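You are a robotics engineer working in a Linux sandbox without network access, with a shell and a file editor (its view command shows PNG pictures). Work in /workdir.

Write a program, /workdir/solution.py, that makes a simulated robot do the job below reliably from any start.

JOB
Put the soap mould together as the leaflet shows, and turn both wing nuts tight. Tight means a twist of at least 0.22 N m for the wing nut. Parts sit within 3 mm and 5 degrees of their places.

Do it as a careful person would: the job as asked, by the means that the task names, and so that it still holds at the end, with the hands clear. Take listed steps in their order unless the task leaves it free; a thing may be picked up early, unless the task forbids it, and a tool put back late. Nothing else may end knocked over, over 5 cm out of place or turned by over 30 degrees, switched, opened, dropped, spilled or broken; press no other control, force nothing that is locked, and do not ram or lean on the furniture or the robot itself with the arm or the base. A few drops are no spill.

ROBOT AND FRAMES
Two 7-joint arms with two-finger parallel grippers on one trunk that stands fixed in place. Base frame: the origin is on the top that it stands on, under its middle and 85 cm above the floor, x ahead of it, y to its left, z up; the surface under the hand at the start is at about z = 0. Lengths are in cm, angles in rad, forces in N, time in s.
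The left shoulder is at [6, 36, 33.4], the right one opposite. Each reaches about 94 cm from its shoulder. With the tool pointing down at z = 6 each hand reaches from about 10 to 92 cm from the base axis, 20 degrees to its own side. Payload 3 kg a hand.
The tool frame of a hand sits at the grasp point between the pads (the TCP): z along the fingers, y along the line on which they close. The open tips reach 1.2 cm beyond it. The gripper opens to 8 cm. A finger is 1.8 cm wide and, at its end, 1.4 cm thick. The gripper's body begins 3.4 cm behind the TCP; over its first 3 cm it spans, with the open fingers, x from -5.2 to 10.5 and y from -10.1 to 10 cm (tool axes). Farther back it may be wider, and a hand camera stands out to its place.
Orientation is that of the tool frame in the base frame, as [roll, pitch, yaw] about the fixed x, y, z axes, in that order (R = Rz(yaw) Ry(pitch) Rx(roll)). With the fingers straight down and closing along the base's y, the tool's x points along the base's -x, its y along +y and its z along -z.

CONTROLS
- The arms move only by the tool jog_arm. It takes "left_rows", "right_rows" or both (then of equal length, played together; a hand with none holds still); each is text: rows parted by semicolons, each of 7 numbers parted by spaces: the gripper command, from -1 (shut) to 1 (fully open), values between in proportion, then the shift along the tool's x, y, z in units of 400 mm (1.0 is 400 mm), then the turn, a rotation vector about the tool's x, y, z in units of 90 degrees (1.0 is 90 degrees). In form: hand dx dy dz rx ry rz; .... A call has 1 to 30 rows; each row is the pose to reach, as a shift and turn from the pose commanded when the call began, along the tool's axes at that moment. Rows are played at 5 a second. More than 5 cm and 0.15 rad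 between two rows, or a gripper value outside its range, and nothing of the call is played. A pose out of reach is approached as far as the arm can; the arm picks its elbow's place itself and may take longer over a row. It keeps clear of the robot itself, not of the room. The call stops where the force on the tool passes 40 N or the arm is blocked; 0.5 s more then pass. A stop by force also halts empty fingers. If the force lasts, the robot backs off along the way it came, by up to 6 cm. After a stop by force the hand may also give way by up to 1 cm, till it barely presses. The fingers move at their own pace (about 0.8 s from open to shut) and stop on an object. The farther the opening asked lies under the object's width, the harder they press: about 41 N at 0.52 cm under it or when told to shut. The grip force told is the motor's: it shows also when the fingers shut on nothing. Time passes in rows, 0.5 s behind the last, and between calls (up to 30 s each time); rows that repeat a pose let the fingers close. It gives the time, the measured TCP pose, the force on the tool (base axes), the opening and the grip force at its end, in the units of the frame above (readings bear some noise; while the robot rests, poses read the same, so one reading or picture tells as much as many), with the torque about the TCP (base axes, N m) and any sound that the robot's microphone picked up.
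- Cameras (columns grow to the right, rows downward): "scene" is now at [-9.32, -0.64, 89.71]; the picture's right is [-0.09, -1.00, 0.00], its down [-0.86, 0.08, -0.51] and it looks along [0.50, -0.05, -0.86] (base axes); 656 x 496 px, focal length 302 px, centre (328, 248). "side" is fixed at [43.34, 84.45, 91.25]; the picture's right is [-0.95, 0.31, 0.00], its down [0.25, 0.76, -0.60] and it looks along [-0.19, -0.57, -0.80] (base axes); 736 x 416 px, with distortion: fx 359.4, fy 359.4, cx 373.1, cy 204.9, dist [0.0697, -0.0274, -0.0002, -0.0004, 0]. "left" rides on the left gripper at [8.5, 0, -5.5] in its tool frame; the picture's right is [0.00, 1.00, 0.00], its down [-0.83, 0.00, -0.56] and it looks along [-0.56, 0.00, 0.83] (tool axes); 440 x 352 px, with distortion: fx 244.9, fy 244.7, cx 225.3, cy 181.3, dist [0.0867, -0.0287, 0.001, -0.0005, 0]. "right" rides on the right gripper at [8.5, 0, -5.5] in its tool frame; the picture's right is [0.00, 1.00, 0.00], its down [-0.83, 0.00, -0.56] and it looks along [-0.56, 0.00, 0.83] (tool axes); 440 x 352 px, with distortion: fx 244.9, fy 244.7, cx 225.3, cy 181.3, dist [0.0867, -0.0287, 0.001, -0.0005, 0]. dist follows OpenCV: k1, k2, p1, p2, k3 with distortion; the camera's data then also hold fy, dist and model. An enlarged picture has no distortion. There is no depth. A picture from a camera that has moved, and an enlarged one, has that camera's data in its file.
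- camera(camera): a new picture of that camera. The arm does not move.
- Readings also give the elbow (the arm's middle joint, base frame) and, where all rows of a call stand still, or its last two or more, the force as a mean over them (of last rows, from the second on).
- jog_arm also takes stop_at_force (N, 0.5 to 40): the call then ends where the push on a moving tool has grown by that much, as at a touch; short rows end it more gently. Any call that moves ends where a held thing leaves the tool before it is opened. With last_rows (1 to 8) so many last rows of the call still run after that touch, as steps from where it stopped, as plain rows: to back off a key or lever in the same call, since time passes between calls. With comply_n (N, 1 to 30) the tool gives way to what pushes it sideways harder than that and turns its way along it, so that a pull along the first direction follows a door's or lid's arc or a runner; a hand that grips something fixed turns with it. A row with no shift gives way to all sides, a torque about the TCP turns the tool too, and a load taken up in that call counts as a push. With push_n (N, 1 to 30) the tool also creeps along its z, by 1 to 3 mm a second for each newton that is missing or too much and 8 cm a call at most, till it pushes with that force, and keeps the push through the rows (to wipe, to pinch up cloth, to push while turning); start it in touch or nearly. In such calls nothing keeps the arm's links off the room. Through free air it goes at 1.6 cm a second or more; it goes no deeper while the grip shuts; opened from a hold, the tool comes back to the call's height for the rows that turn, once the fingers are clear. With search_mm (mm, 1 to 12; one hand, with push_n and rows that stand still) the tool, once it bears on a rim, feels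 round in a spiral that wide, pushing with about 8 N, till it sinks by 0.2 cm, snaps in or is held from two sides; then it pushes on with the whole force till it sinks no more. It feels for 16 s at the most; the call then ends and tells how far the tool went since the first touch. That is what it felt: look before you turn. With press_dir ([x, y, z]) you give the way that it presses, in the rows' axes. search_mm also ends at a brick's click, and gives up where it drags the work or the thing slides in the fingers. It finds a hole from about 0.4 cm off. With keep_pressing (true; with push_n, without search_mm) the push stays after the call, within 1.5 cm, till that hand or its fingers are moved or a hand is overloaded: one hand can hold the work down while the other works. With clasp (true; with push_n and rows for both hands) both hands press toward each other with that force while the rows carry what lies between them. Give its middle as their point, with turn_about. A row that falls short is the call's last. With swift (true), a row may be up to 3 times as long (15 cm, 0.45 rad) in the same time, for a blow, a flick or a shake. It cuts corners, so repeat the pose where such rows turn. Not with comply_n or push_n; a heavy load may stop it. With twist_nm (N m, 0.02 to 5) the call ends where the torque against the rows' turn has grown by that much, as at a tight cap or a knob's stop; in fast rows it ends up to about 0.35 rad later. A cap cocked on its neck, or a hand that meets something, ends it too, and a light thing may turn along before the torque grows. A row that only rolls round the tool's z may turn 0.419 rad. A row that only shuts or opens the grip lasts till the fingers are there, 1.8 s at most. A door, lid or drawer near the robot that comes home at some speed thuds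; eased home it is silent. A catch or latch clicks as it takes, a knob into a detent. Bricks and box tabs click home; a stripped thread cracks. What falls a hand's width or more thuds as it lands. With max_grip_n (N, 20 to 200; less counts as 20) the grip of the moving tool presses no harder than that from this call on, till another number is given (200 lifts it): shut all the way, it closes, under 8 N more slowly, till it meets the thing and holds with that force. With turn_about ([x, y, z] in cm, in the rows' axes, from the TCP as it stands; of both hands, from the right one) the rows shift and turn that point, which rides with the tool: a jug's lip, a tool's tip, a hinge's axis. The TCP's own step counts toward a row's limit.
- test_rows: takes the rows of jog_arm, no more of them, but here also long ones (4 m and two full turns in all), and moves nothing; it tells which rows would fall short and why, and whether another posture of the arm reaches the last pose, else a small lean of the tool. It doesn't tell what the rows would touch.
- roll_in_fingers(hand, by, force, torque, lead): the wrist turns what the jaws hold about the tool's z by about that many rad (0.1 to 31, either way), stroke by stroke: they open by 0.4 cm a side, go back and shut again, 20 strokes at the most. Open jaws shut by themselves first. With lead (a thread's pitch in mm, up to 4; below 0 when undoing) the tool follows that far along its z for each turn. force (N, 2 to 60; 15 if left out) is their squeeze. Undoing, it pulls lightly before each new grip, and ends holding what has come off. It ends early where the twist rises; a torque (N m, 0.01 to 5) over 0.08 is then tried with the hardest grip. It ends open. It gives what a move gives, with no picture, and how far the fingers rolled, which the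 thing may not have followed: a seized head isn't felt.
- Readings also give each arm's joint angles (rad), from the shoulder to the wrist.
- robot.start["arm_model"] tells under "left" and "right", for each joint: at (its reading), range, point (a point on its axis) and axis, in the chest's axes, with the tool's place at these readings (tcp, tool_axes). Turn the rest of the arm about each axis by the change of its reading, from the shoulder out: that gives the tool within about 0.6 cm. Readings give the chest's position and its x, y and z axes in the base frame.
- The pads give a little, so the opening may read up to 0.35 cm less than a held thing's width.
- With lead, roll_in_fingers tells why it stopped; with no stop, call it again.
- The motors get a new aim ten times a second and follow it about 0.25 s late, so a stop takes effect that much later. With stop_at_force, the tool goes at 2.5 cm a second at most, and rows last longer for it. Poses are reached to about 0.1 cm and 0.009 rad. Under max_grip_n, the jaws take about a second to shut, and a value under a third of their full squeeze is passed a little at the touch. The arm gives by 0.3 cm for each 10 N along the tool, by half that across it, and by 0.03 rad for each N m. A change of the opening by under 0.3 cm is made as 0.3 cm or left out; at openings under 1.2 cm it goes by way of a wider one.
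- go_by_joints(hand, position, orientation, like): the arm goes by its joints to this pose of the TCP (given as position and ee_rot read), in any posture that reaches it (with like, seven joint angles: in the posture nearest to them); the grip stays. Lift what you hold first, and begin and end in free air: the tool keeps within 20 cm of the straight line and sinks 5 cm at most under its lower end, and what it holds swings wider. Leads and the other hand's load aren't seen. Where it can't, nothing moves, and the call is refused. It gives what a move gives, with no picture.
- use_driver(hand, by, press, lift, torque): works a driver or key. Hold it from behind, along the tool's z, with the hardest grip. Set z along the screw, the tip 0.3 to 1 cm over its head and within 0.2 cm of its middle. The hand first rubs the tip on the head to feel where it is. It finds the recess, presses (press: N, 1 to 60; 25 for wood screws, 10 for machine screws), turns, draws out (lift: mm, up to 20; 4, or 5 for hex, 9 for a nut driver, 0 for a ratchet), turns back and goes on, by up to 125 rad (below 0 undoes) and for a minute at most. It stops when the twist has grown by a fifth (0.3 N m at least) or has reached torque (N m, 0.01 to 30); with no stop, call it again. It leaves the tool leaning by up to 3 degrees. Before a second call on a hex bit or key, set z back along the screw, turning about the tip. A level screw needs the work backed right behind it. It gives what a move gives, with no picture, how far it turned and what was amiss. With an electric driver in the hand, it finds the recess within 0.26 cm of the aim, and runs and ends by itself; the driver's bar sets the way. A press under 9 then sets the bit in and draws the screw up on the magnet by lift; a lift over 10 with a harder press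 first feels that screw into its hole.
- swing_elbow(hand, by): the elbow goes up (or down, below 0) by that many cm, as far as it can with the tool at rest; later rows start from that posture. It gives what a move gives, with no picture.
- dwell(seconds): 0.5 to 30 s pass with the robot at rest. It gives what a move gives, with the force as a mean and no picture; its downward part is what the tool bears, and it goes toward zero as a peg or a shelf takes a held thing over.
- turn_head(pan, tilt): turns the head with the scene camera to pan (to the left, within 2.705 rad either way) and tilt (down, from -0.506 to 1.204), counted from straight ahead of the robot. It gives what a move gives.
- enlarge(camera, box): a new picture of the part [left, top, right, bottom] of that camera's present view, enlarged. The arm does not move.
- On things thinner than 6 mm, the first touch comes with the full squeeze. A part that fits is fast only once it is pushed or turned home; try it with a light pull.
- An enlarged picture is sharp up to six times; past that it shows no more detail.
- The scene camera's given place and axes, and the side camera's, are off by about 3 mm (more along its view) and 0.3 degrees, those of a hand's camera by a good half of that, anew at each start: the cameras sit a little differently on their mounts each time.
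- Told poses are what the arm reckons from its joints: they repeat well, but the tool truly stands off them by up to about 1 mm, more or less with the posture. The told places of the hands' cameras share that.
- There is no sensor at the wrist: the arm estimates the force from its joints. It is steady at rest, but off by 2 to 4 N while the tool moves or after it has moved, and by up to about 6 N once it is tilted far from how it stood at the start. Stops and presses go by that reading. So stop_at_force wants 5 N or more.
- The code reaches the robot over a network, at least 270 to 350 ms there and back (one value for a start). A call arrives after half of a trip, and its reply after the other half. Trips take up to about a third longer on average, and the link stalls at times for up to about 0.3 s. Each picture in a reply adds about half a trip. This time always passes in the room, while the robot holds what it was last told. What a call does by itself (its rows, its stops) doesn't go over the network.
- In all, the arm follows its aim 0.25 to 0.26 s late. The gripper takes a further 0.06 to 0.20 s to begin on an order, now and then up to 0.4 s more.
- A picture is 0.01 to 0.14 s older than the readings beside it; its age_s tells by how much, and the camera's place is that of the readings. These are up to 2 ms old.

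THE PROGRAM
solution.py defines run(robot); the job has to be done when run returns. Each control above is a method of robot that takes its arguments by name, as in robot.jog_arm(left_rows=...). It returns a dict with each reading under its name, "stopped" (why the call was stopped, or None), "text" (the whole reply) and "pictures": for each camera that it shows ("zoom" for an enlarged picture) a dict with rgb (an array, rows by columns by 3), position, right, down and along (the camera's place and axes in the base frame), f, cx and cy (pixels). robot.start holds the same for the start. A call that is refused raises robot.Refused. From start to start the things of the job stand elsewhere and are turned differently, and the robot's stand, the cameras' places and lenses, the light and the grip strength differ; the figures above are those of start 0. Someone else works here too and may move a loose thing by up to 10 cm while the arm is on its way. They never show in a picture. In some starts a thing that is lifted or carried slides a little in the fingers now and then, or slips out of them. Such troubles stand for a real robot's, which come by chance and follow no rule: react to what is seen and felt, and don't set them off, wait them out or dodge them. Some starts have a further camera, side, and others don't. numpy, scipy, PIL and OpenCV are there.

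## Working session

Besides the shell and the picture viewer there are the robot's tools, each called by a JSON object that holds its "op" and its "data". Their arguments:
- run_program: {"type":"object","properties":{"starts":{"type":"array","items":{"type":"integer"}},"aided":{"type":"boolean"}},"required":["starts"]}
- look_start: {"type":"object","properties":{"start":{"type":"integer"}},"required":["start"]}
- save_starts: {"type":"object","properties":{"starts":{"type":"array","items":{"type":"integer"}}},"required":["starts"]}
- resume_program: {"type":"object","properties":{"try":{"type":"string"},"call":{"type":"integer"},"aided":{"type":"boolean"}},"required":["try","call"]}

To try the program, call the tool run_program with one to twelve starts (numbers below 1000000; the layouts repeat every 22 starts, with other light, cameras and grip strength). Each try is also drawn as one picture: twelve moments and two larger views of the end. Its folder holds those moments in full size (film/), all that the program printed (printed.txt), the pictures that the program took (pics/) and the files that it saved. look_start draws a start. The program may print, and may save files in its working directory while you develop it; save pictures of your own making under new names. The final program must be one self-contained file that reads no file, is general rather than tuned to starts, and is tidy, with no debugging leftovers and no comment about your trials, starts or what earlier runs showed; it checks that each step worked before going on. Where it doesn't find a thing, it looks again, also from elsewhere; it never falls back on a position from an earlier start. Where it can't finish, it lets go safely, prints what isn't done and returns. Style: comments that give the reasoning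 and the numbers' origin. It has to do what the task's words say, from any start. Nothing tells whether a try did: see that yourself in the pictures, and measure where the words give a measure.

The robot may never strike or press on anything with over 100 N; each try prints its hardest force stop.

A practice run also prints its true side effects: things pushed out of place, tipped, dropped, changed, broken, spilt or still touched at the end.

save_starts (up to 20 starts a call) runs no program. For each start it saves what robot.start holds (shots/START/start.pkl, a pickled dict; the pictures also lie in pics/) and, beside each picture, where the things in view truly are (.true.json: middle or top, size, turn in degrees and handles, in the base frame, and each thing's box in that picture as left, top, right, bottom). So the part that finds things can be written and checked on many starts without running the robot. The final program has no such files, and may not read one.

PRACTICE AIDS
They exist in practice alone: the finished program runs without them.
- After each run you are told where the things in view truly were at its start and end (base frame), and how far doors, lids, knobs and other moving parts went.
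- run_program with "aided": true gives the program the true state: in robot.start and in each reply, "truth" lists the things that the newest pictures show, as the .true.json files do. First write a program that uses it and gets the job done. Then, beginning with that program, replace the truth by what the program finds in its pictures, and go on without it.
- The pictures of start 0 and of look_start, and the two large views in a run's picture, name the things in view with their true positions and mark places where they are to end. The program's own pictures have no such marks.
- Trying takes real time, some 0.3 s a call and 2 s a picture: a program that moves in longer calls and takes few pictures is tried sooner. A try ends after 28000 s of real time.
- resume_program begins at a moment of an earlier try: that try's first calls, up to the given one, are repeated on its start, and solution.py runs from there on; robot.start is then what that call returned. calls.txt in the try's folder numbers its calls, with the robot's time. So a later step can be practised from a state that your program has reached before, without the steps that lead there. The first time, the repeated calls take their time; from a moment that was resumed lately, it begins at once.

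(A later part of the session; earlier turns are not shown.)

```bash
cd /workdir && wc -l dev/src/* && cat dev/src/00_head* dev/src/10_geometry* dev/src/20_shapes* dev/src/25_bench*
```

```text
    9 dev/src/00_head.py
   73 dev/src/10_geometry.py
  188 dev/src/20_shapes.py
   95 dev/src/25_bench.py
  159 dev/src/30_vision.py
  191 dev/src/35_search.py
  106 dev/src/40_chain.py
  227 dev/src/50_arm.py
  119 dev/src/55_eyes.py
  137 dev/src/60_plans.py
  130 dev/src/70_hands.py
  141 dev/src/80_job.py
 1575 total
"""Puts the soap mould together and tightens its two wing nuts."""

import collections
import functools
import itertools

import cv2
import numpy as np
from scipy.spatial.transform import Rotation


# ----------------------------------------------------------------------------
# Poses: 4 x 4 matrices, lengths in cm
# ----------------------------------------------------------------------------

X, Y, Z = np.eye(3)
DEG = np.pi / 180


def pose(position=(0, 0, 0), axes=np.eye(3)):
    matrix = np.eye(4)
    matrix[:3, :3], matrix[:3, 3] = axes, position
    return matrix


def shift(x=0.0, y=0.0, z=0.0):
    return pose((x, y, z))


def turn(axis, angle=1.0):
    return pose(axes=cv2.Rodrigues(np.asarray(axis, float) * angle)[0])


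def inv(matrix):
    return pose(-matrix[:3, :3].T @ matrix[:3, 3], matrix[:3, :3].T)


def carry(matrix, points):
    """The points as they lie once `matrix` has moved them."""
    return np.asarray(points, float) @ matrix[:3, :3].T + matrix[:3, 3]


def unit(vectors):
    return vectors / np.maximum(np.linalg.norm(vectors, axis=-1, keepdims=True), 1e-9)


def step_of(matrix):
    """A pose as six numbers: its shift and its rotation vector."""
    return np.r_[matrix[:3, 3], Rotation.from_matrix(matrix[:3, :3]).as_rotvec()]


def from_step(step):
    return pose(step[:3], cv2.Rodrigues(np.asarray(step[3:], float))[0])


def gap(a, b):
    """Distance and angle between two poses."""
    step = step_of(inv(a) @ b)
    return np.linalg.norm(step[:3]), np.linalg.norm(step[3:])


def between(a, b, share):
    return a @ from_step(step_of(inv(a) @ b) * share)


def lifted(matrix, height):
    return shift(z=height) @ matrix


def tool_pose(position, closing, pointing):
    """The tool with its fingers along `pointing`, closing along `closing`."""
    y, z = unit(np.asarray(closing, float)), unit(np.asarray(pointing, float))
    return pose(position, np.c_[np.cross(y, z), y, z])


def from_above(position, yaw, tilt=0.0):
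    """The tool pointing down. At no yaw its camera is on the robot's side; tilt raises the camera."""
    return pose(position) @ turn(Z, yaw) @ turn(Y, np.pi + tilt)


def yaw_of(matrix):
    return np.arctan2(matrix[1, 0], matrix[0, 0])
# ----------------------------------------------------------------------------
# Shapes
# ----------------------------------------------------------------------------

def box(xs, ys, zs):
    """A box, as the matrix that maps the cube from -1 to 1 onto it."""
    low, high = np.array([sorted(xs), sorted(ys), sorted(zs)], float).T
    return pose((low + high) / 2, np.diag((high - low) / 2))


def post(x, y, radius, height):
    """Four boxes that make an eight-sided post round a cylinder."""
    arm = box((-radius, radius), (-0.42 * radius, 0.42 * radius), (0, height))
    return [shift(x, y) @ turn(Z, k * np.pi / 4) @ arm for k in range(4)]


def clearance(moving, fixed, far=4.0):
    """For each set of boxes in `moving`, its least gap to the boxes `fixed`, at most `far`.

    Two boxes are apart by at least the widest gap along a face's normal or across
    two of their edges (the separating axis theorem).
    """
    boxes = moving.reshape(-1, 4, 4)
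    spans = [np.abs(each[:, :3, :3]).sum(2) for each in (boxes, fixed)]
    rough = np.abs(boxes[:, None, :3, 3] - fixed[:, :3, 3]) - spans[0][:, None] - spans[1]
    mine, theirs = np.nonzero(rough.max(2) < far)
    a, b = (each[:, :3, :3].transpose(0, 2, 1) for each in (boxes[mine], fixed[theirs]))
    across = np.cross(unit(a)[:, :, None], unit(b)[:, None]).reshape(-1, 9, 3) + 1e-6 * Z
    ways = unit(np.concatenate([a, b, across], 1))
    offset = (boxes[mine, :3, 3] - fixed[theirs, :3, 3])[..., None]
    extent = np.abs(ways @ np.concatenate([a, b], 1).transpose(0, 2, 1)).sum(2)
    gaps = np.full(len(boxes), float(far))
    np.minimum.at(gaps, mine, (np.abs(ways @ offset)[..., 0] - extent).max(1))
    return gaps.reshape(moving.shape[:-2]).min(-1)


def prism(outline, axis, low, high):
    """A convex outline drawn out along an axis, as the corners of its two ends."""
    return np.array([np.insert(np.array(outline, float), axis, end, axis=1) for end in (low, high)])


def slab(xs, ys, zs):
    return prism([(xs[0], ys[0]), (xs[1], ys[0]), (xs[1], ys[1]), (xs[0], ys[1])], 2, *zs)


def rod(radius, low, high, y=0.0):
    angles = np.arange(24) * np.pi / 12
    return prism(np.c_[radius * np.cos(angles), y + radius * np.sin(angles)], 2, low, high)


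def spread(length, spacing):
    """Shares of a length, about `spacing` apart and clear of its ends."""
    count = max(1, round(length / spacing))
    return (np.arange(count) + 0.5) / count


class Shape:
    """A thing made of convex prisms, with points sown along its edges and over its faces."""

    def __init__(self, prisms, spacing, holes=(), boxes=None):
        self.prisms = prisms
        self.corners = np.concatenate([each.reshape(-1, 3) for each in prisms])
        self.low, self.high = self.corners.min(0), self.corners.max(0)
        self.middle = (self.low + self.high) / 2
        self.size = np.linalg.norm(self.high - self.low)
        self.boxes = np.array([box(*zip(self.low, self.high))] if boxes is None else boxes)
        planes = [self._planes(each) for each in prisms]
        self.planes = np.concatenate(planes)
        self.firsts = np.cumsum([0] + [len(each) for each in planes[:-1]])

        edges = np.concatenate([self._edges(each, spacing) for each in prisms])
        points, ways, faces, smooth = edges[:, :3], edges[:, 3:6], edges[:, 6:9], edges[:, 12] > 0
        # Where prisms join flush there is no edge: the material fills half the way round, or all.
        angles = (np.arange(24)[:, None, None] + 0.5) * np.pi / 12
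        ring = points + 0.02 * (np.cos(angles) * faces + np.sin(angles) * np.cross(ways, faces))
        filled = sum(self.holds(each).astype(int) for each in ring)
        keep = np.where(smooth, filled < 14, (np.abs(filled - 12) > 1) & (filled < 23))
        edges[filled > 13, 6:12] = 0  # a hollow edge is never an outline
        rims = [self._edges(each, spacing) for each in holes]
        rims = [np.c_[rim[:, :6], np.zeros((len(rim), 7))][rim[:, 12] == 0] for rim in rims]
        edges = np.concatenate([edges[keep]] + rims)
        self.points, self.ways, self.smooth = edges[:, :3], edges[:, 3:6], edges[:, 12] > 0
        self.faces = edges[:, 6:12].reshape(-1, 2, 3)

        spots = np.concatenate([self._spots(each, plane, 2 * spacing) for each, plane in zip(prisms, planes)])
        self.spots = spots[~self.holds(spots)]

    @staticmethod
    def _planes(corners):
        """Outward normals and offsets: first of the sides, then of the two ends."""
        axis = unit(corners[1, 0] - corners[0, 0])
        normals = np.r_[unit(np.cross(np.roll(corners[0], -1, 0) - corners[0], axis)), [-axis, axis]]
        anchors = np.r_[corners[0], corners[:, 0]]
        normals *= np.sign(((anchors - corners.mean((0, 1))) * normals).sum(1))[:, None]
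        return np.c_[normals, -(normals * anchors).sum(1)]

    @classmethod
    def _edges(cls, corners, spacing):
        """Rows of: point, way, the normals of the two faces, whether it only stands for a curve."""
        normals, count = cls._planes(corners)[:, :3], corners.shape[1]
        lines = [(corners[0, k], corners[1, k], k, (k - 1) % count, count > 12) for k in range(count)]
        lines += [(corners[end, k], corners[end, (k + 1) % count], k, count + end, False)
                  for k in range(count) for end in (0, 1)]
        return np.array([np.r_[a + share * (b - a), unit(b - a), normals[one], normals[other], smooth]
                         for a, b, one, other, smooth in lines if count > 12 or np.linalg.norm(b - a) > 0.3
                         for share in spread(np.linalg.norm(b - a), spacing)])

    @staticmethod
    def _spots(corners, planes, spacing):
        """Points just off the faces."""
        count = corners.shape[1]
        spots = [end.mean(0) + share * (corner - end.mean(0)) + 0.01 * plane[:3]
                 for end, plane in zip(corners, planes[count:])
                 for corner in end[::1 + count // 8] for share in (0.3, 0.65)]
        for k in range(0, count, 1 + count // 12):
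            along, up = corners[0, (k + 1) % count] - corners[0, k], corners[1, k] - corners[0, k]
            spots += [corners[0, k] + a * along + b * up + 0.01 * planes[k, :3]
                      for a in spread(np.linalg.norm(along), spacing) for b in spread(np.linalg.norm(up), spacing)]
        return np.array(spots)

    def holds(self, points):
        depth = points @ self.planes[:, :3].T + self.planes[:, 3]
        return (np.maximum.reduceat(depth, self.firsts, axis=-1) < 0).any(-1)

    def hides(self, points, eye):
        """Which points the shape hides from an eye, all in its own frame."""
        points = points + 0.03 * unit(eye - points)
        start = points @ self.planes[:, :3].T + self.planes[:, 3]
        rate = (eye - points) @ self.planes[:, :3].T + 1e-12
        share = -start / rate
        enter = np.maximum.reduceat(np.where(rate < 0, share, 0), self.firsts, axis=-1)
        leave = np.minimum.reduceat(np.where(rate > 0, share, 1), self.firsts, axis=-1)
        return (np.maximum(enter, 0) < np.minimum(leave, 1)).any(-1)


def board(length, thickness, height, notches, upward):
    """A board standing on z = 0 along x; `notches` gives the middle and width of each."""
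    depth, bevel = 2.25, 0.2
    stops = [-length / 2] + [x + side * width / 2 for x, width in notches for side in (-1, 1)] + [length / 2]
    outlines = [[(-length / 2, 0), (length / 2, 0), (length / 2, height - depth), (-length / 2, height - depth)]]
    for left, right in zip(stops[::2], stops[1::2]):
        outlines.append([(left, height - depth), (right, height - depth)]
                        + ([(right, height - bevel), (right - bevel, height)] if right < stops[-1] else [(right, height)])
                        + ([(left + bevel, height), (left, height - bevel)] if left > stops[0] else [(left, height)]))
    return Shape([prism([(x, z if upward else height - z) for x, z in outline], 1, -thickness / 2, thickness / 2)
                  for outline in outlines], 0.5)


# The kit, as measured in enlarged pictures. Every part stands on z = 0 as it does in the mould.
THIN, THICK = 0.52, 1.32  # widths of the notches and grooves: 0.12 over the boards
BOARD_TOP, GROOVE_FLOOR, BASE_TOP, MOULD_TOP = 0.9, 2.1, 2.7, 7.1
SIDE_X, END_Y, CELL_Y, STUD_Y = 5.8, 8.9, 4.25, 11.45
STUD_TOP, THREAD_TOP, BLOCK_TOP, PITCH = 9.6, 8.7, 8.1, 0.1

CELL_NOTCHES = [(-CELL_Y, THIN), (0, THIN), (CELL_Y, THIN)]
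WING = np.array([(0.74, 0.25), (1.87, 0.7), (2.07, 1.9), (1.42, 2.07), (0.7, 1.23)])
SHAPES = {
    "side": board(21, 1.2, 5, [(-END_Y, THICK), *CELL_NOTCHES, (END_Y, THICK)], True),
    "long divider": board(16.3, 0.4, 5, CELL_NOTCHES, True),
    "end": board(15, 1.2, 4.4, [(-SIDE_X, THICK), (SIDE_X, THICK)], False),
    "cross divider": board(15, 0.4, 4.4, [(-SIDE_X, THICK), (0, THIN), (SIDE_X, THICK)], False),
    "clamp block": Shape([slab((-1.8, 1.8), (-1.3, 1.3), (0, 5.4)), slab((1.8, 3.1), (-1.3, 1.3), (4.4, 5.4))],
                         0.3, holes=[rod(0.39, 0, 5.4)],
                         boxes=[box((-1.8, 1.8), (-1.3, 1.3), (0, 5.4)), box((1.8, 3.1), (-1.3, 1.3), (4.4, 5.4))]),
    "wing nut": Shape([rod(0.8, 0, 1.2), prism(WING, 1, -0.16, 0.16), prism(WING * (-1, 1), 1, -0.16, 0.16)],
                      0.17, holes=[rod(0.35, 0, 1.2)],
                      boxes=[box((-0.8, 0.8), (-0.8, 0.8), (0, 1.2)), box((-2.07, 2.07), (-0.18, 0.18), (0.4, 2.05))]),
}


def base_shape():
    """The base with its grooves and studs. Its frame, on the table under the base's middle with
    y through the studs and x away from the robot, is the frame of the mould."""
    strips = [(-8, -SIDE_X - THICK / 2, 0), (-SIDE_X - THICK / 2, -SIDE_X + THICK / 2, 10.56),
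              (-SIDE_X + THICK / 2, -THIN / 2, 0)]
    strips += [(-THIN / 2, THIN / 2, 8.21)] + [(-high, -low, groove) for low, high, groove in strips]
    prisms = [slab((-8, 8), (-13.4, 13.4), (BOARD_TOP, GROOVE_FLOOR))]
    for low, high, groove in strips:
        prisms += [slab((low, high), ys, (GROOVE_FLOOR, BASE_TOP))
                   for ys in ([(-13.4, -groove), (groove, 13.4)] if groove else [(-13.4, 13.4)])]
    prisms += [rod(0.3, BASE_TOP, STUD_TOP, y) for y in (-STUD_Y, STUD_Y)]
    studs = [box((-0.3, 0.3), (y - 0.3, y + 0.3), (BASE_TOP, STUD_TOP)) for y in (-STUD_Y, STUD_Y)]
    return Shape(prisms, 0.6, boxes=[box((-8, 8), (-13.4, 13.4), (0, BASE_TOP))] + studs)


BASE = base_shape()


# ----------------------------------------------------------------------------
# What takes up room
# ----------------------------------------------------------------------------

# In the frame of the mould: the board that the base is cleated to, and the bars of its two racks.
BOARD = box((-16.7, 9.8), (-30.2, 27.8), (0, BOARD_TOP))
FIXTURE = np.array(
    [BOARD, box((-9.1, 9.1), (-9.2, 9.2), (0, 2.3)), box((-4.8, 4.8), (-14.5, 14.5), (0, 2.3))]
    + [box((x - 0.7, x + 0.7), (16.2, 27.2), (0, 2.4)) for x in (-9.95, 3.05)]
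    + [box((x - 0.7, x + 0.7), (-29.8, -15.2), (0, 2.4)) for x in (-4.6, 1.7)])
# The slots of the racks, where the boards are kept standing.
SLOTS = [(kind, shift(x, y, 1.2)) for x, slots in (
    (-3.42, [("side", 17.73), ("long divider", 21.66), ("side", 25.58)]),
    (-1.44, [("end", -16.89), ("end", -20.19), ("cross divider", -23.11), ("cross divider", -25.81),
             ("cross divider", -28.52)])) for kind, y in slots]
# What stands round the board, each with about 0.5 cm to spare.
SURROUNDINGS = np.array([
    box((-4.8, 7.5), (-47, -35.6), (0, 17.1)), box((-3.1, 5.7), (-47, -36.6), (0, 21.7)),   # flaker, its crank and its drawer
    box((-12.5, -4), (-45, -39.4), (0, 16)), box((-7, -4), (-45, -37.5), (0, 5.5)),
    box((0.5, 40), (28, 75), (0, 7)), box((4, 40), (28, 75), (0, 14)),  # leaflet, leaning back
    box((7.5, 40), (28, 75), (0, 20)), box((10.5, 40), (28, 75), (0, 32)),
    box((10.9, 22), (13, 22), (0, 24.5)), box((18.5, 40), (-8, 28), (0, 26.5)),  # spray bottles
    box((11.5, 40), (-47, 28), (0, 7)), box((-25, 1), (38, 75), (0, 8)),  # small things
    box((30, 40), (-90, 90), (0, 70))])  # wall
# In the robot's frame: the table, and the mast of the head.
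STAND = np.array([box((-20, 80), (-100, 100), (-9, 0)),
                  box((-6, 5.8), (-5.8, 5.8), (0, 5)), box((-16, 4), (-4.5, 4.5), (0, 100))])
OPEN_AIR = np.array([30.0, 0, 30])  # between the arms and over the board: room to turn the hand

# The hand in the tool's frame: body, cable box, camera and its stalk, wrist.
CAMERA = pose((8.5, 0, -5.5), unit(np.array([(0, 1, 0), (-0.83, 0, -0.56), (-0.56, 0, 0.83)])).T)
HAND = [box((-2.3, 2.3), (-10.3, 10.3), (-11, -3.3)), box((-5.5, -2), (-2.1, 2.1), (-8.3, -4)),
        CAMERA @ box((-2.2, 2.2), (-1.75, 1.75), (-2.5, 0.4)), box((2, 8), (-1.5, 1.5), (-10.5, -6.5)),
        box((-3, 3), (-9.5, 9.5), (-17, -11)), box((-5, 5), (-5, 5), (-29, -11))]
# A finger, from its pad outward. Behind the pad its back slopes out by 0.75 cm for each cm.
FINGER = np.array([box((-0.9, 0.9), (0, 1.4), (-2, 1.2)), box((-1.1, 1.1), (0, 2.7), (-3.3, -2)),
                   pose((0, 1.3, -1.2), [(1, 0, 0), (0, 0.7, -0.6), (0, 0, 0.8)])])


def hand_boxes(opening):
    """The six boxes of the fingers, then those of the rest of the hand."""
    finger = shift(y=opening / 2) @ FINGER
    return np.concatenate([finger, turn(Z, np.pi) @ finger, HAND])


@functools.cache
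def assembly(seats):
    """The base with boards in their seats as one shape. Each seat is a kind and six numbers."""
    return Shape(BASE.prisms + [carry(from_step(np.array(seat)), each) for kind, *seat in seats
                                for each in SHAPES[kind].prisms], 0.6)


class Part:
    """One part of the kit and where it was last known to be."""

    def __init__(self, kind, where):
        self.kind, self.shape, self.pose = kind, SHAPES[kind], where
        self.seat = None  # its place in the mould, once it is there

    @property
    def boxes(self):
        return self.pose @ self.shape.boxes

    @property
    def middle(self):
        return carry(self.pose, self.shape.middle)


class Bench:
    """The mould's frame and the parts found so far."""

    def __init__(self):
        self.frame = None
        self.parts = []
        self.stand = STAND

    def boxes(self, without=()):
        if self.frame is None:
            # Until the base is found, keep above everything that could stand on the table.
            return np.concatenate([self.stand, [box((10, 80), (-75, 75), (0, 27))]])
        return np.concatenate([self.stand, self.frame @ np.concatenate([FIXTURE, SURROUNDINGS, BASE.boxes])]
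                              + [part.boxes for part in self.parts if part not in without])

    def hiders(self, without=()):
        return [(BASE, self.frame)] + [(part.shape, part.pose) for part in self.parts if part not in without]

    def seated(self):
        return [part for part in self.parts if part.seat is not None]

    def floor(self, points):
        """Height of the board or the table at some points."""
        inside = np.abs(carry(np.linalg.inv(self.frame @ BOARD), points)[..., :2]).max(-1) < 1
        return np.where(inside, BOARD_TOP, 0.0)
```

```bash
cd /workdir && cat dev/src/40_chain* dev/src/50_arm* 
```

```text
# ----------------------------------------------------------------------------
# The arm's joints
# ----------------------------------------------------------------------------

class Chain:
    """Kinematics of one arm, from the model that the robot gives."""

    def __init__(self, start, side):
        model = start["arm_model"][side]
        chest = pose(start["chest position"], np.array(start["chest axes"]).T)
        self.at = np.array(model["at"])
        self.low, self.high = np.array(model["range"]).T
        self.points = carry(chest, model["point"])
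        self.axes = unit(np.array(model["axis"]) @ chest[:3, :3].T)
        self.tool = chest @ pose(model["tcp"], np.array(model["tool_axes"]).T)
        self.shoulder = self.points[0]
        # The joints that roll (1, 3, 5, 7) count the other way round on one arm.
        self.sense = np.sign(self.axes[0, 2])

    def forward(self, joints):
        """Tool poses, joint points and joint axes for rows of joint angles."""
        joints = np.atleast_2d(joints)
        axes, origin = np.tile(np.eye(3), (len(joints), 1, 1)), np.zeros((len(joints), 3))
        points, lines = [], []
        for point, axis, angle in zip(self.points, self.axes, (joints - self.at).T):
            points.append(axes @ point + origin)
            lines.append(axes @ axis)
            cross = np.cross(np.eye(3), axis)
            axes = axes @ (np.eye(3) + np.sin(angle)[:, None, None] * cross
                           + (1 - np.cos(angle))[:, None, None] * (cross @ cross))
            origin = points[-1] - axes @ point
        tools = np.tile(np.eye(4), (len(joints), 1, 1))
        tools[:, :3, :3] = axes @ self.tool[:3, :3]
        tools[:, :3, 3] = axes @ self.tool[:3, 3] + origin
        return tools, np.stack(points, 1), np.stack(lines, 1)

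    def solve(self, target, joints, rounds=25, hold_third=False):
        """Damped least squares from each row of `joints`; tells which arrived."""
        joints = np.array(np.atleast_2d(joints), float)
        arm = 30.0  # cm that weigh as much as one rad
        for _ in range(rounds):
            tools, points, lines = self.forward(joints)
            twist = Rotation.from_matrix(target[:3, :3] @ tools[:, :3, :3].transpose(0, 2, 1))
            miss = np.c_[(target[:3, 3] - tools[:, :3, 3]) / arm, twist.as_rotvec()]
            arrived = np.abs(miss).max(1) < 2e-3
            if arrived.all():
                break
            slopes = np.concatenate([np.cross(lines, tools[:, None, :3, 3] - points) / arm, lines], 2)
            if hold_third:
                slopes[:, 2] = 0
            normal = slopes.transpose(0, 2, 1) @ slopes + 1e-3 * np.eye(6)
            change = (slopes @ np.linalg.solve(normal, miss[..., None]))[..., 0]
            change /= np.maximum(1, np.abs(change).max(1, keepdims=True) / 0.5)
            joints = joints + change
            joints[:, :6] = np.clip(joints[:, :6], self.low[:6], self.high[:6])
        joints[:, 6] = (joints[:, 6] - self.mid[6] + np.pi) % (2 * np.pi) + self.mid[6] - np.pi
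        return joints, arrived

    def limbs(self, joints, spare=0.0):
        """Boxes round the shoulder, the upper arm and the forearm. All bulge along a joint's axis."""
        _, points, lines = self.forward(joints)
        shoulder, elbow, wrist = points[:, 1], points[:, 3], points[:, 5]
        boxes = np.tile(np.eye(4), (len(points), 3, 1, 1))
        for limb, (first, last, hinge) in enumerate([
                (shoulder - 8 * Z, shoulder + 8 * Z, 1), (shoulder, elbow + 7 * unit(elbow - shoulder), 1),
                (elbow - 7 * unit(wrist - elbow), wrist + 7 * unit(wrist - elbow), 5)]):
            third = unit(np.cross(last - first, lines[:, hinge]))
            boxes[:, limb, :3] = np.stack([(last - first) / 2, (12 + spare) * unit(np.cross(third, last - first)),
                                           (7 + spare) * third, (first + last) / 2], 2)
        return boxes

    @property
    def mid(self):
        return (self.low + self.high) / 2

    def room(self, joints):
        """How far the tightest joint is from its stop."""
        return np.minimum(joints - self.low, self.high - joints).min(-1)

    def strain(self, joints):
        """Low for a plain posture: elbow up, no joint near its stop, and neither
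        shoulder nor wrist so straight that two of their axes line up."""
        joints = np.atleast_2d(joints)
        near = np.maximum(0, 0.5 - np.minimum(joints - self.low, self.high - joints))
        return (8 * (near ** 2).sum(1) + 0.5 * joints[:, 2] ** 2 + 0.05 * joints[:, 4] ** 2
                + 2 * np.maximum(0, 0.25 - np.abs(joints[:, 1]))
                + 2 * np.maximum(0, 0.35 - np.abs(joints[:, 5])))

    def postures(self, target):
        """Joint angles that reach a tool pose, the plainest first."""
        wrist = carry(target, (0, 0, -20)) - self.shoulder
        bearing = np.arctan2(wrist[1], wrist[0]) * self.sense
        seeds = [(bearing - 0.7 * third, 0.4, third, 2.1, fifth, 0.9, self.mid[6])
                 for third in (0, -0.4, 0.4, -0.9, 0.9) for fifth in (0, -1.5, 1.5)]
        seeds = np.array(seeds)
        # Spin the last joint first so that the search begins near the right roll.
        tools = self.forward(seeds)[0]
        spin = np.arctan2(tools[:, :3, 1] @ target[:3, 0] - tools[:, :3, 0] @ target[:3, 1],
                          tools[:, :3, 0] @ target[:3, 0] + tools[:, :3, 1] @ target[:3, 1])
        seeds[:, 6] += spin * np.sign(self.axes[6] @ self.tool[:3, 2])
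        joints, arrived = self.solve(target, seeds, hold_third=True)
        joints = joints[arrived & (self.room(joints) > 0.12)]
        joints = joints[np.sort(np.unique(joints.round(1), axis=0, return_index=True)[1])]
        return joints[np.argsort(self.strain(joints))]
# ----------------------------------------------------------------------------
# Moving an arm
# ----------------------------------------------------------------------------

# The first joint stays straight ahead, so that the shoulder's bulges point away from the bench.
PARKED = np.array([0, -0.6, -0.7, 2.25, -0.4, 1.35, -0.8])


class Setback(Exception):
    """A step did not work out; the job goes on from a fresh look."""


class Arm:
    """One arm, its gripper and its camera."""

    def __init__(self, robot, side, readings, bench):
        self.robot, self.side, self.readings, self.bench = robot, side, readings, bench
        self.chain = Chain(robot.start, side)
        self.other, self.trail = None, []
        # Rows count from the commanded pose, which no reading gives.
        self.aim = self.pose
        self.opening = float(np.clip(self.width, 0, 8))
        # The part in the fingers, how it was taken, and its pose in the tool's frame.
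        self.held, self.grasp, self.hold = None, None, None
        # How the camera truly sits against where it is said to be, and how it sees the base's wood.
        self.mount, self.wood = np.eye(4), None
        x, y, _ = self.chain.shoulder
        # Its foot and column, with the 1.5 cm that the robot keeps clear of itself.
        self.column = np.array([box((x - 17, x), (y - 10, y + 10), (0, 10)), *post(x, y, 9.3, 10), *post(x, y, 8.3, 42)])
        bench.stand = np.concatenate([bench.stand, self.column])

    def read(self, name):
        return np.array(self.readings[f"{self.side}_{name}"], float)

    @property
    def pose(self):
        return pose(self.read("position"), Rotation.from_euler("xyz", self.read("ee_rot")).as_matrix())

    @property
    def joints(self):
        return self.read("joint angles")

    @property
    def width(self):
        return float(self.read("gripper_width"))

    # Room

    def boxes(self):
        """The hand and what it holds, in the tool's frame."""
        hand = hand_boxes(self.width)
        return np.concatenate([hand, self.hold @ self.held.shape.boxes]) if self.held else hand

    def obstacles(self):
        """What the hand has to keep off. The other arm counts as it stands now."""
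        other = self.other
        return np.concatenate([self.bench.boxes((self.held, other.held)),
                               other.chain.limbs(other.joints, 1.5)[0], other.pose @ other.boxes()])

    def forearm_room(self, joints):
        fixed = self.bench.boxes((self.held, self.other.held))
        not_own = ~(fixed[:, None] == self.column).all((2, 3)).any(1)
        return clearance(self.chain.limbs(joints)[:, 2:], fixed[not_own])

    def above(self, tool, least):
        """The lowest pose, at least so far above this one, at which the hand is in free air."""
        poses = np.array([lifted(tool, height) for height in least + np.arange(12)])
        room = clearance(poses[:, None] @ self.boxes(), self.bench.boxes((self.held,)))
        return poses[np.minimum(room, 1.5).argmax()]

    def posture(self, target, near=None, below=None):
        """The best joint angles for a pose and what they cost, or (None, inf).

        With `below`, the arm has to get from there to that second pose as well.
        """
        joints = self.chain.postures(target)
        if not len(joints):
            return None, np.inf
        cost = np.where(self.forearm_room(joints) > 1.5, self.chain.strain(joints), np.inf)
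        if below is not None:
            lower, arrived = self.chain.solve(below, joints, hold_third=True)
            arrived &= (self.chain.room(lower) > 0.12) & (np.abs(lower - joints).max(1) < 1) & (self.forearm_room(lower) > 1.5)
            cost = np.where(arrived, np.maximum(cost, self.chain.strain(lower)), np.inf)
        if near is not None:
            cost += 0.1 * np.abs(joints - near).sum(1)
        return (joints[cost.argmin()], cost.min()) if cost.min() < np.inf else (None, np.inf)

    # Straight moves

    def play(self, poses, **options):
        """One call of jog_arm through these tool poses; returns why it stopped, if it did."""
        steps = [step_of(inv(self.aim) @ row) / np.repeat([40, np.pi / 2], 3) for row in poses]
        rows = "; ".join(" ".join(f"{n:.5f}" for n in (self.opening / 4 - 1, *step)) for step in steps)
        reply = self.robot.jog_arm(**{f"{self.side}_rows": rows}, **options)
        self.readings.update(reply)
        distance, angle = gap(poses[-1], self.pose)
        if reply["stopped"] or "push_n" in options or distance > 0.6 or angle > 0.1:
            way = poses[-1][:3, 3] - self.aim[:3, 3]
            if "row's line" in str(reply["stopped"]) and np.linalg.norm(way) > 0.05:
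                share = (self.pose[:3, 3] - self.aim[:3, 3]) @ way / (way @ way)
                self.aim = between(self.aim, poses[-1], share)
            else:
                self.aim = self.pose
            if not reply["stopped"] and "push_n" not in options:
                return "the arm fell short"
        else:
            self.aim = poses[-1]
        return reply["stopped"]

    def line(self, target, stride=3.0, **options):
        """Straight to a pose. A row may be 5 cm and 0.15 rad long."""
        start = self.aim
        distance, angle = gap(start, target)
        count = int(max(1, np.ceil(distance / stride), np.ceil(angle / 0.12)))
        poses = [between(start, target, (k + 1) / count) for k in range(count)] + [target]
        for first in range(0, len(poses), 30):
            stopped = self.play(poses[first:first + 30], **options)
            if stopped:
                return stopped
        return None

    def grip(self, opening):
        self.opening = float(np.clip(opening, 0, 8))
        self.play([self.aim] * 2)

    # Moves by the joints

    def route(self, target, joints, refused=()):
        """Stops on a clear way to a posture, or None. Between stops the joints turn evenly.

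        `refused` lists the legs, as pairs of postures, that the robot would not go.
        """
        boxes, obstacles = self.boxes(), self.obstacles()
        shares = np.linspace(0, 1, 25)[:, None]
        # 1.5 cm of room all the way, unless the way begins or ends nearer to something.
        least = min(1.5, clearance(np.array([self.pose, target])[:, None] @ boxes, obstacles).min() - 0.3)

        Stop = collections.namedtuple("Stop", "tool joints")
        verdicts = {}

        def clear(a, b):
            key = np.r_[a.joints, b.joints].tobytes()
            if key not in verdicts:
                path = a.joints + shares * (b.joints - a.joints)
                tools = self.chain.forward(path)[0]
                places = tools[:, :3, 3]
                # The robot itself refuses a way that sinks by 5 cm or strays by 20.
                verdicts[key] = (
                    min(places[0, 2], places[-1, 2]) - places[:, 2].min() < 4
                    and np.linalg.norm(places - places[0] - shares * (places[-1] - places[0]), axis=1).max() < 18
                    and all(np.abs(np.subtract(leg, (a.joints, b.joints))).max() > 0.15 for leg in refused)
                    and clearance(tools[:, None] @ boxes, obstacles, 2).min() > least
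                    and self.forearm_room(path).min() > 1)
            return verdicts[key]

        def stop_at(position, like):
            """The tool turned as it is in a posture, but at another place."""
            moved = pose(position, self.chain.forward(like)[0][0, :3, :3])
            found, arrived = self.chain.solve(moved, like)
            return [Stop(moved, found[0])] if arrived[0] and np.abs(found[0] - like).max() < 1.2 else []

        def ways_out(way, depth):
            """Ways on from an end that don't turn the hand: upward, or toward the open middle."""
            last = way[-1]
            inward = OPEN_AIR - last.tool[:3, 3]
            moves = [4 * Z, 10 * Z, 22 * Z, 0.4 * inward, inward] + [10 * unit(inward * mask) for mask in (X, Y, X + Y)]
            longer = [way + [stop] for move in moves * (depth > 0) if np.linalg.norm(move) > 3
                      for stop in stop_at(last.tool[:3, 3] + move, last.joints) if clear(last, stop)]
            return [way] + [each for new in longer for each in ways_out(new, depth - 1)]

        def length(way):
            return sum(6 + gap(a.tool, b.tool)[0] for a, b in zip(way, way[1:]))

        start, goal = Stop(self.pose, self.joints), Stop(target, joints)
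        back = [start]  # out of a tight corner, the way in may be the only one
        for depth in (0, 1, 2):
            exits = ways_out([start], depth)
            while depth == 2 and len(back) <= min(4, len(self.trail)) and clear(back[-1], Stop(*self.trail[-len(back)])):
                back.append(Stop(*self.trail[-len(back)]))
                exits += ways_out(list(back), 1)
            # Joints swing the hand in an arc; more legs hold it nearer to the straight line.
            ways = itertools.product(*([(length(way), way) for way in each] for each in (exits, ways_out([goal], depth))),
                                     (1, 2, 3) if depth else (1,))
            for (_, leave), (_, arrive), legs in sorted(ways, key=lambda way: way[0][0] + way[1][0] + 8 * way[2])[:300]:
                first, last = leave[-1], arrive[-1]
                middle = [stop for share in np.arange(1, legs) / legs for stop in stop_at(
                    (first.tool + share * (last.tool - first.tool))[:3, 3], first.joints + share * (last.joints - first.joints))]
                if all(clear(a, b) for a, b in zip([first] + middle, middle + [last])):
                    return leave[1:] + middle + arrive[::-1]
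        return None

    def travel(self, target, joints=None):
        """Through free air to a pose."""
        if joints is None:
            joints = self.posture(target, self.joints)[0]
        refused = []
        while joints is not None and len(refused) < 6 and (stops := self.route(target, joints, refused)):
            for stop, like in stops:
                self.trail.append((self.pose, self.joints))
                try:
                    reply = self.robot.go_by_joints(
                        hand=self.side, position=stop[:3, 3].tolist(), like=like.tolist(),
                        orientation=Rotation.from_matrix(stop[:3, :3]).as_euler("xyz").tolist())
                except self.robot.Refused:
                    refused.append((self.joints, like))
                    break
                self.readings.update(reply)
                self.aim = stop
                if reply["stopped"] or gap(stop, self.pose)[0] > 1:
                    self.aim = self.pose
                    raise Setback(f"the {self.side} arm was stopped on its way: {reply['stopped']}")
            else:
                return
        raise Setback(f"the {self.side} arm has no clear way")

    def hover(self, goal, height):
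        """Through free air to some height over a pose, in a posture that can go down to it."""
        target = self.above(goal, height)
        joints, _ = self.posture(target, self.joints, goal)
        if joints is None:
            raise Setback(f"the {self.side} arm does not reach there")
        self.travel(target, joints)

    def park(self):
        """Out to its own side, high over the table and out of the other arm's way."""
        if np.abs(self.joints - PARKED).max() > 0.1:
            self.travel(self.chain.forward(PARKED)[0][0], PARKED)
```

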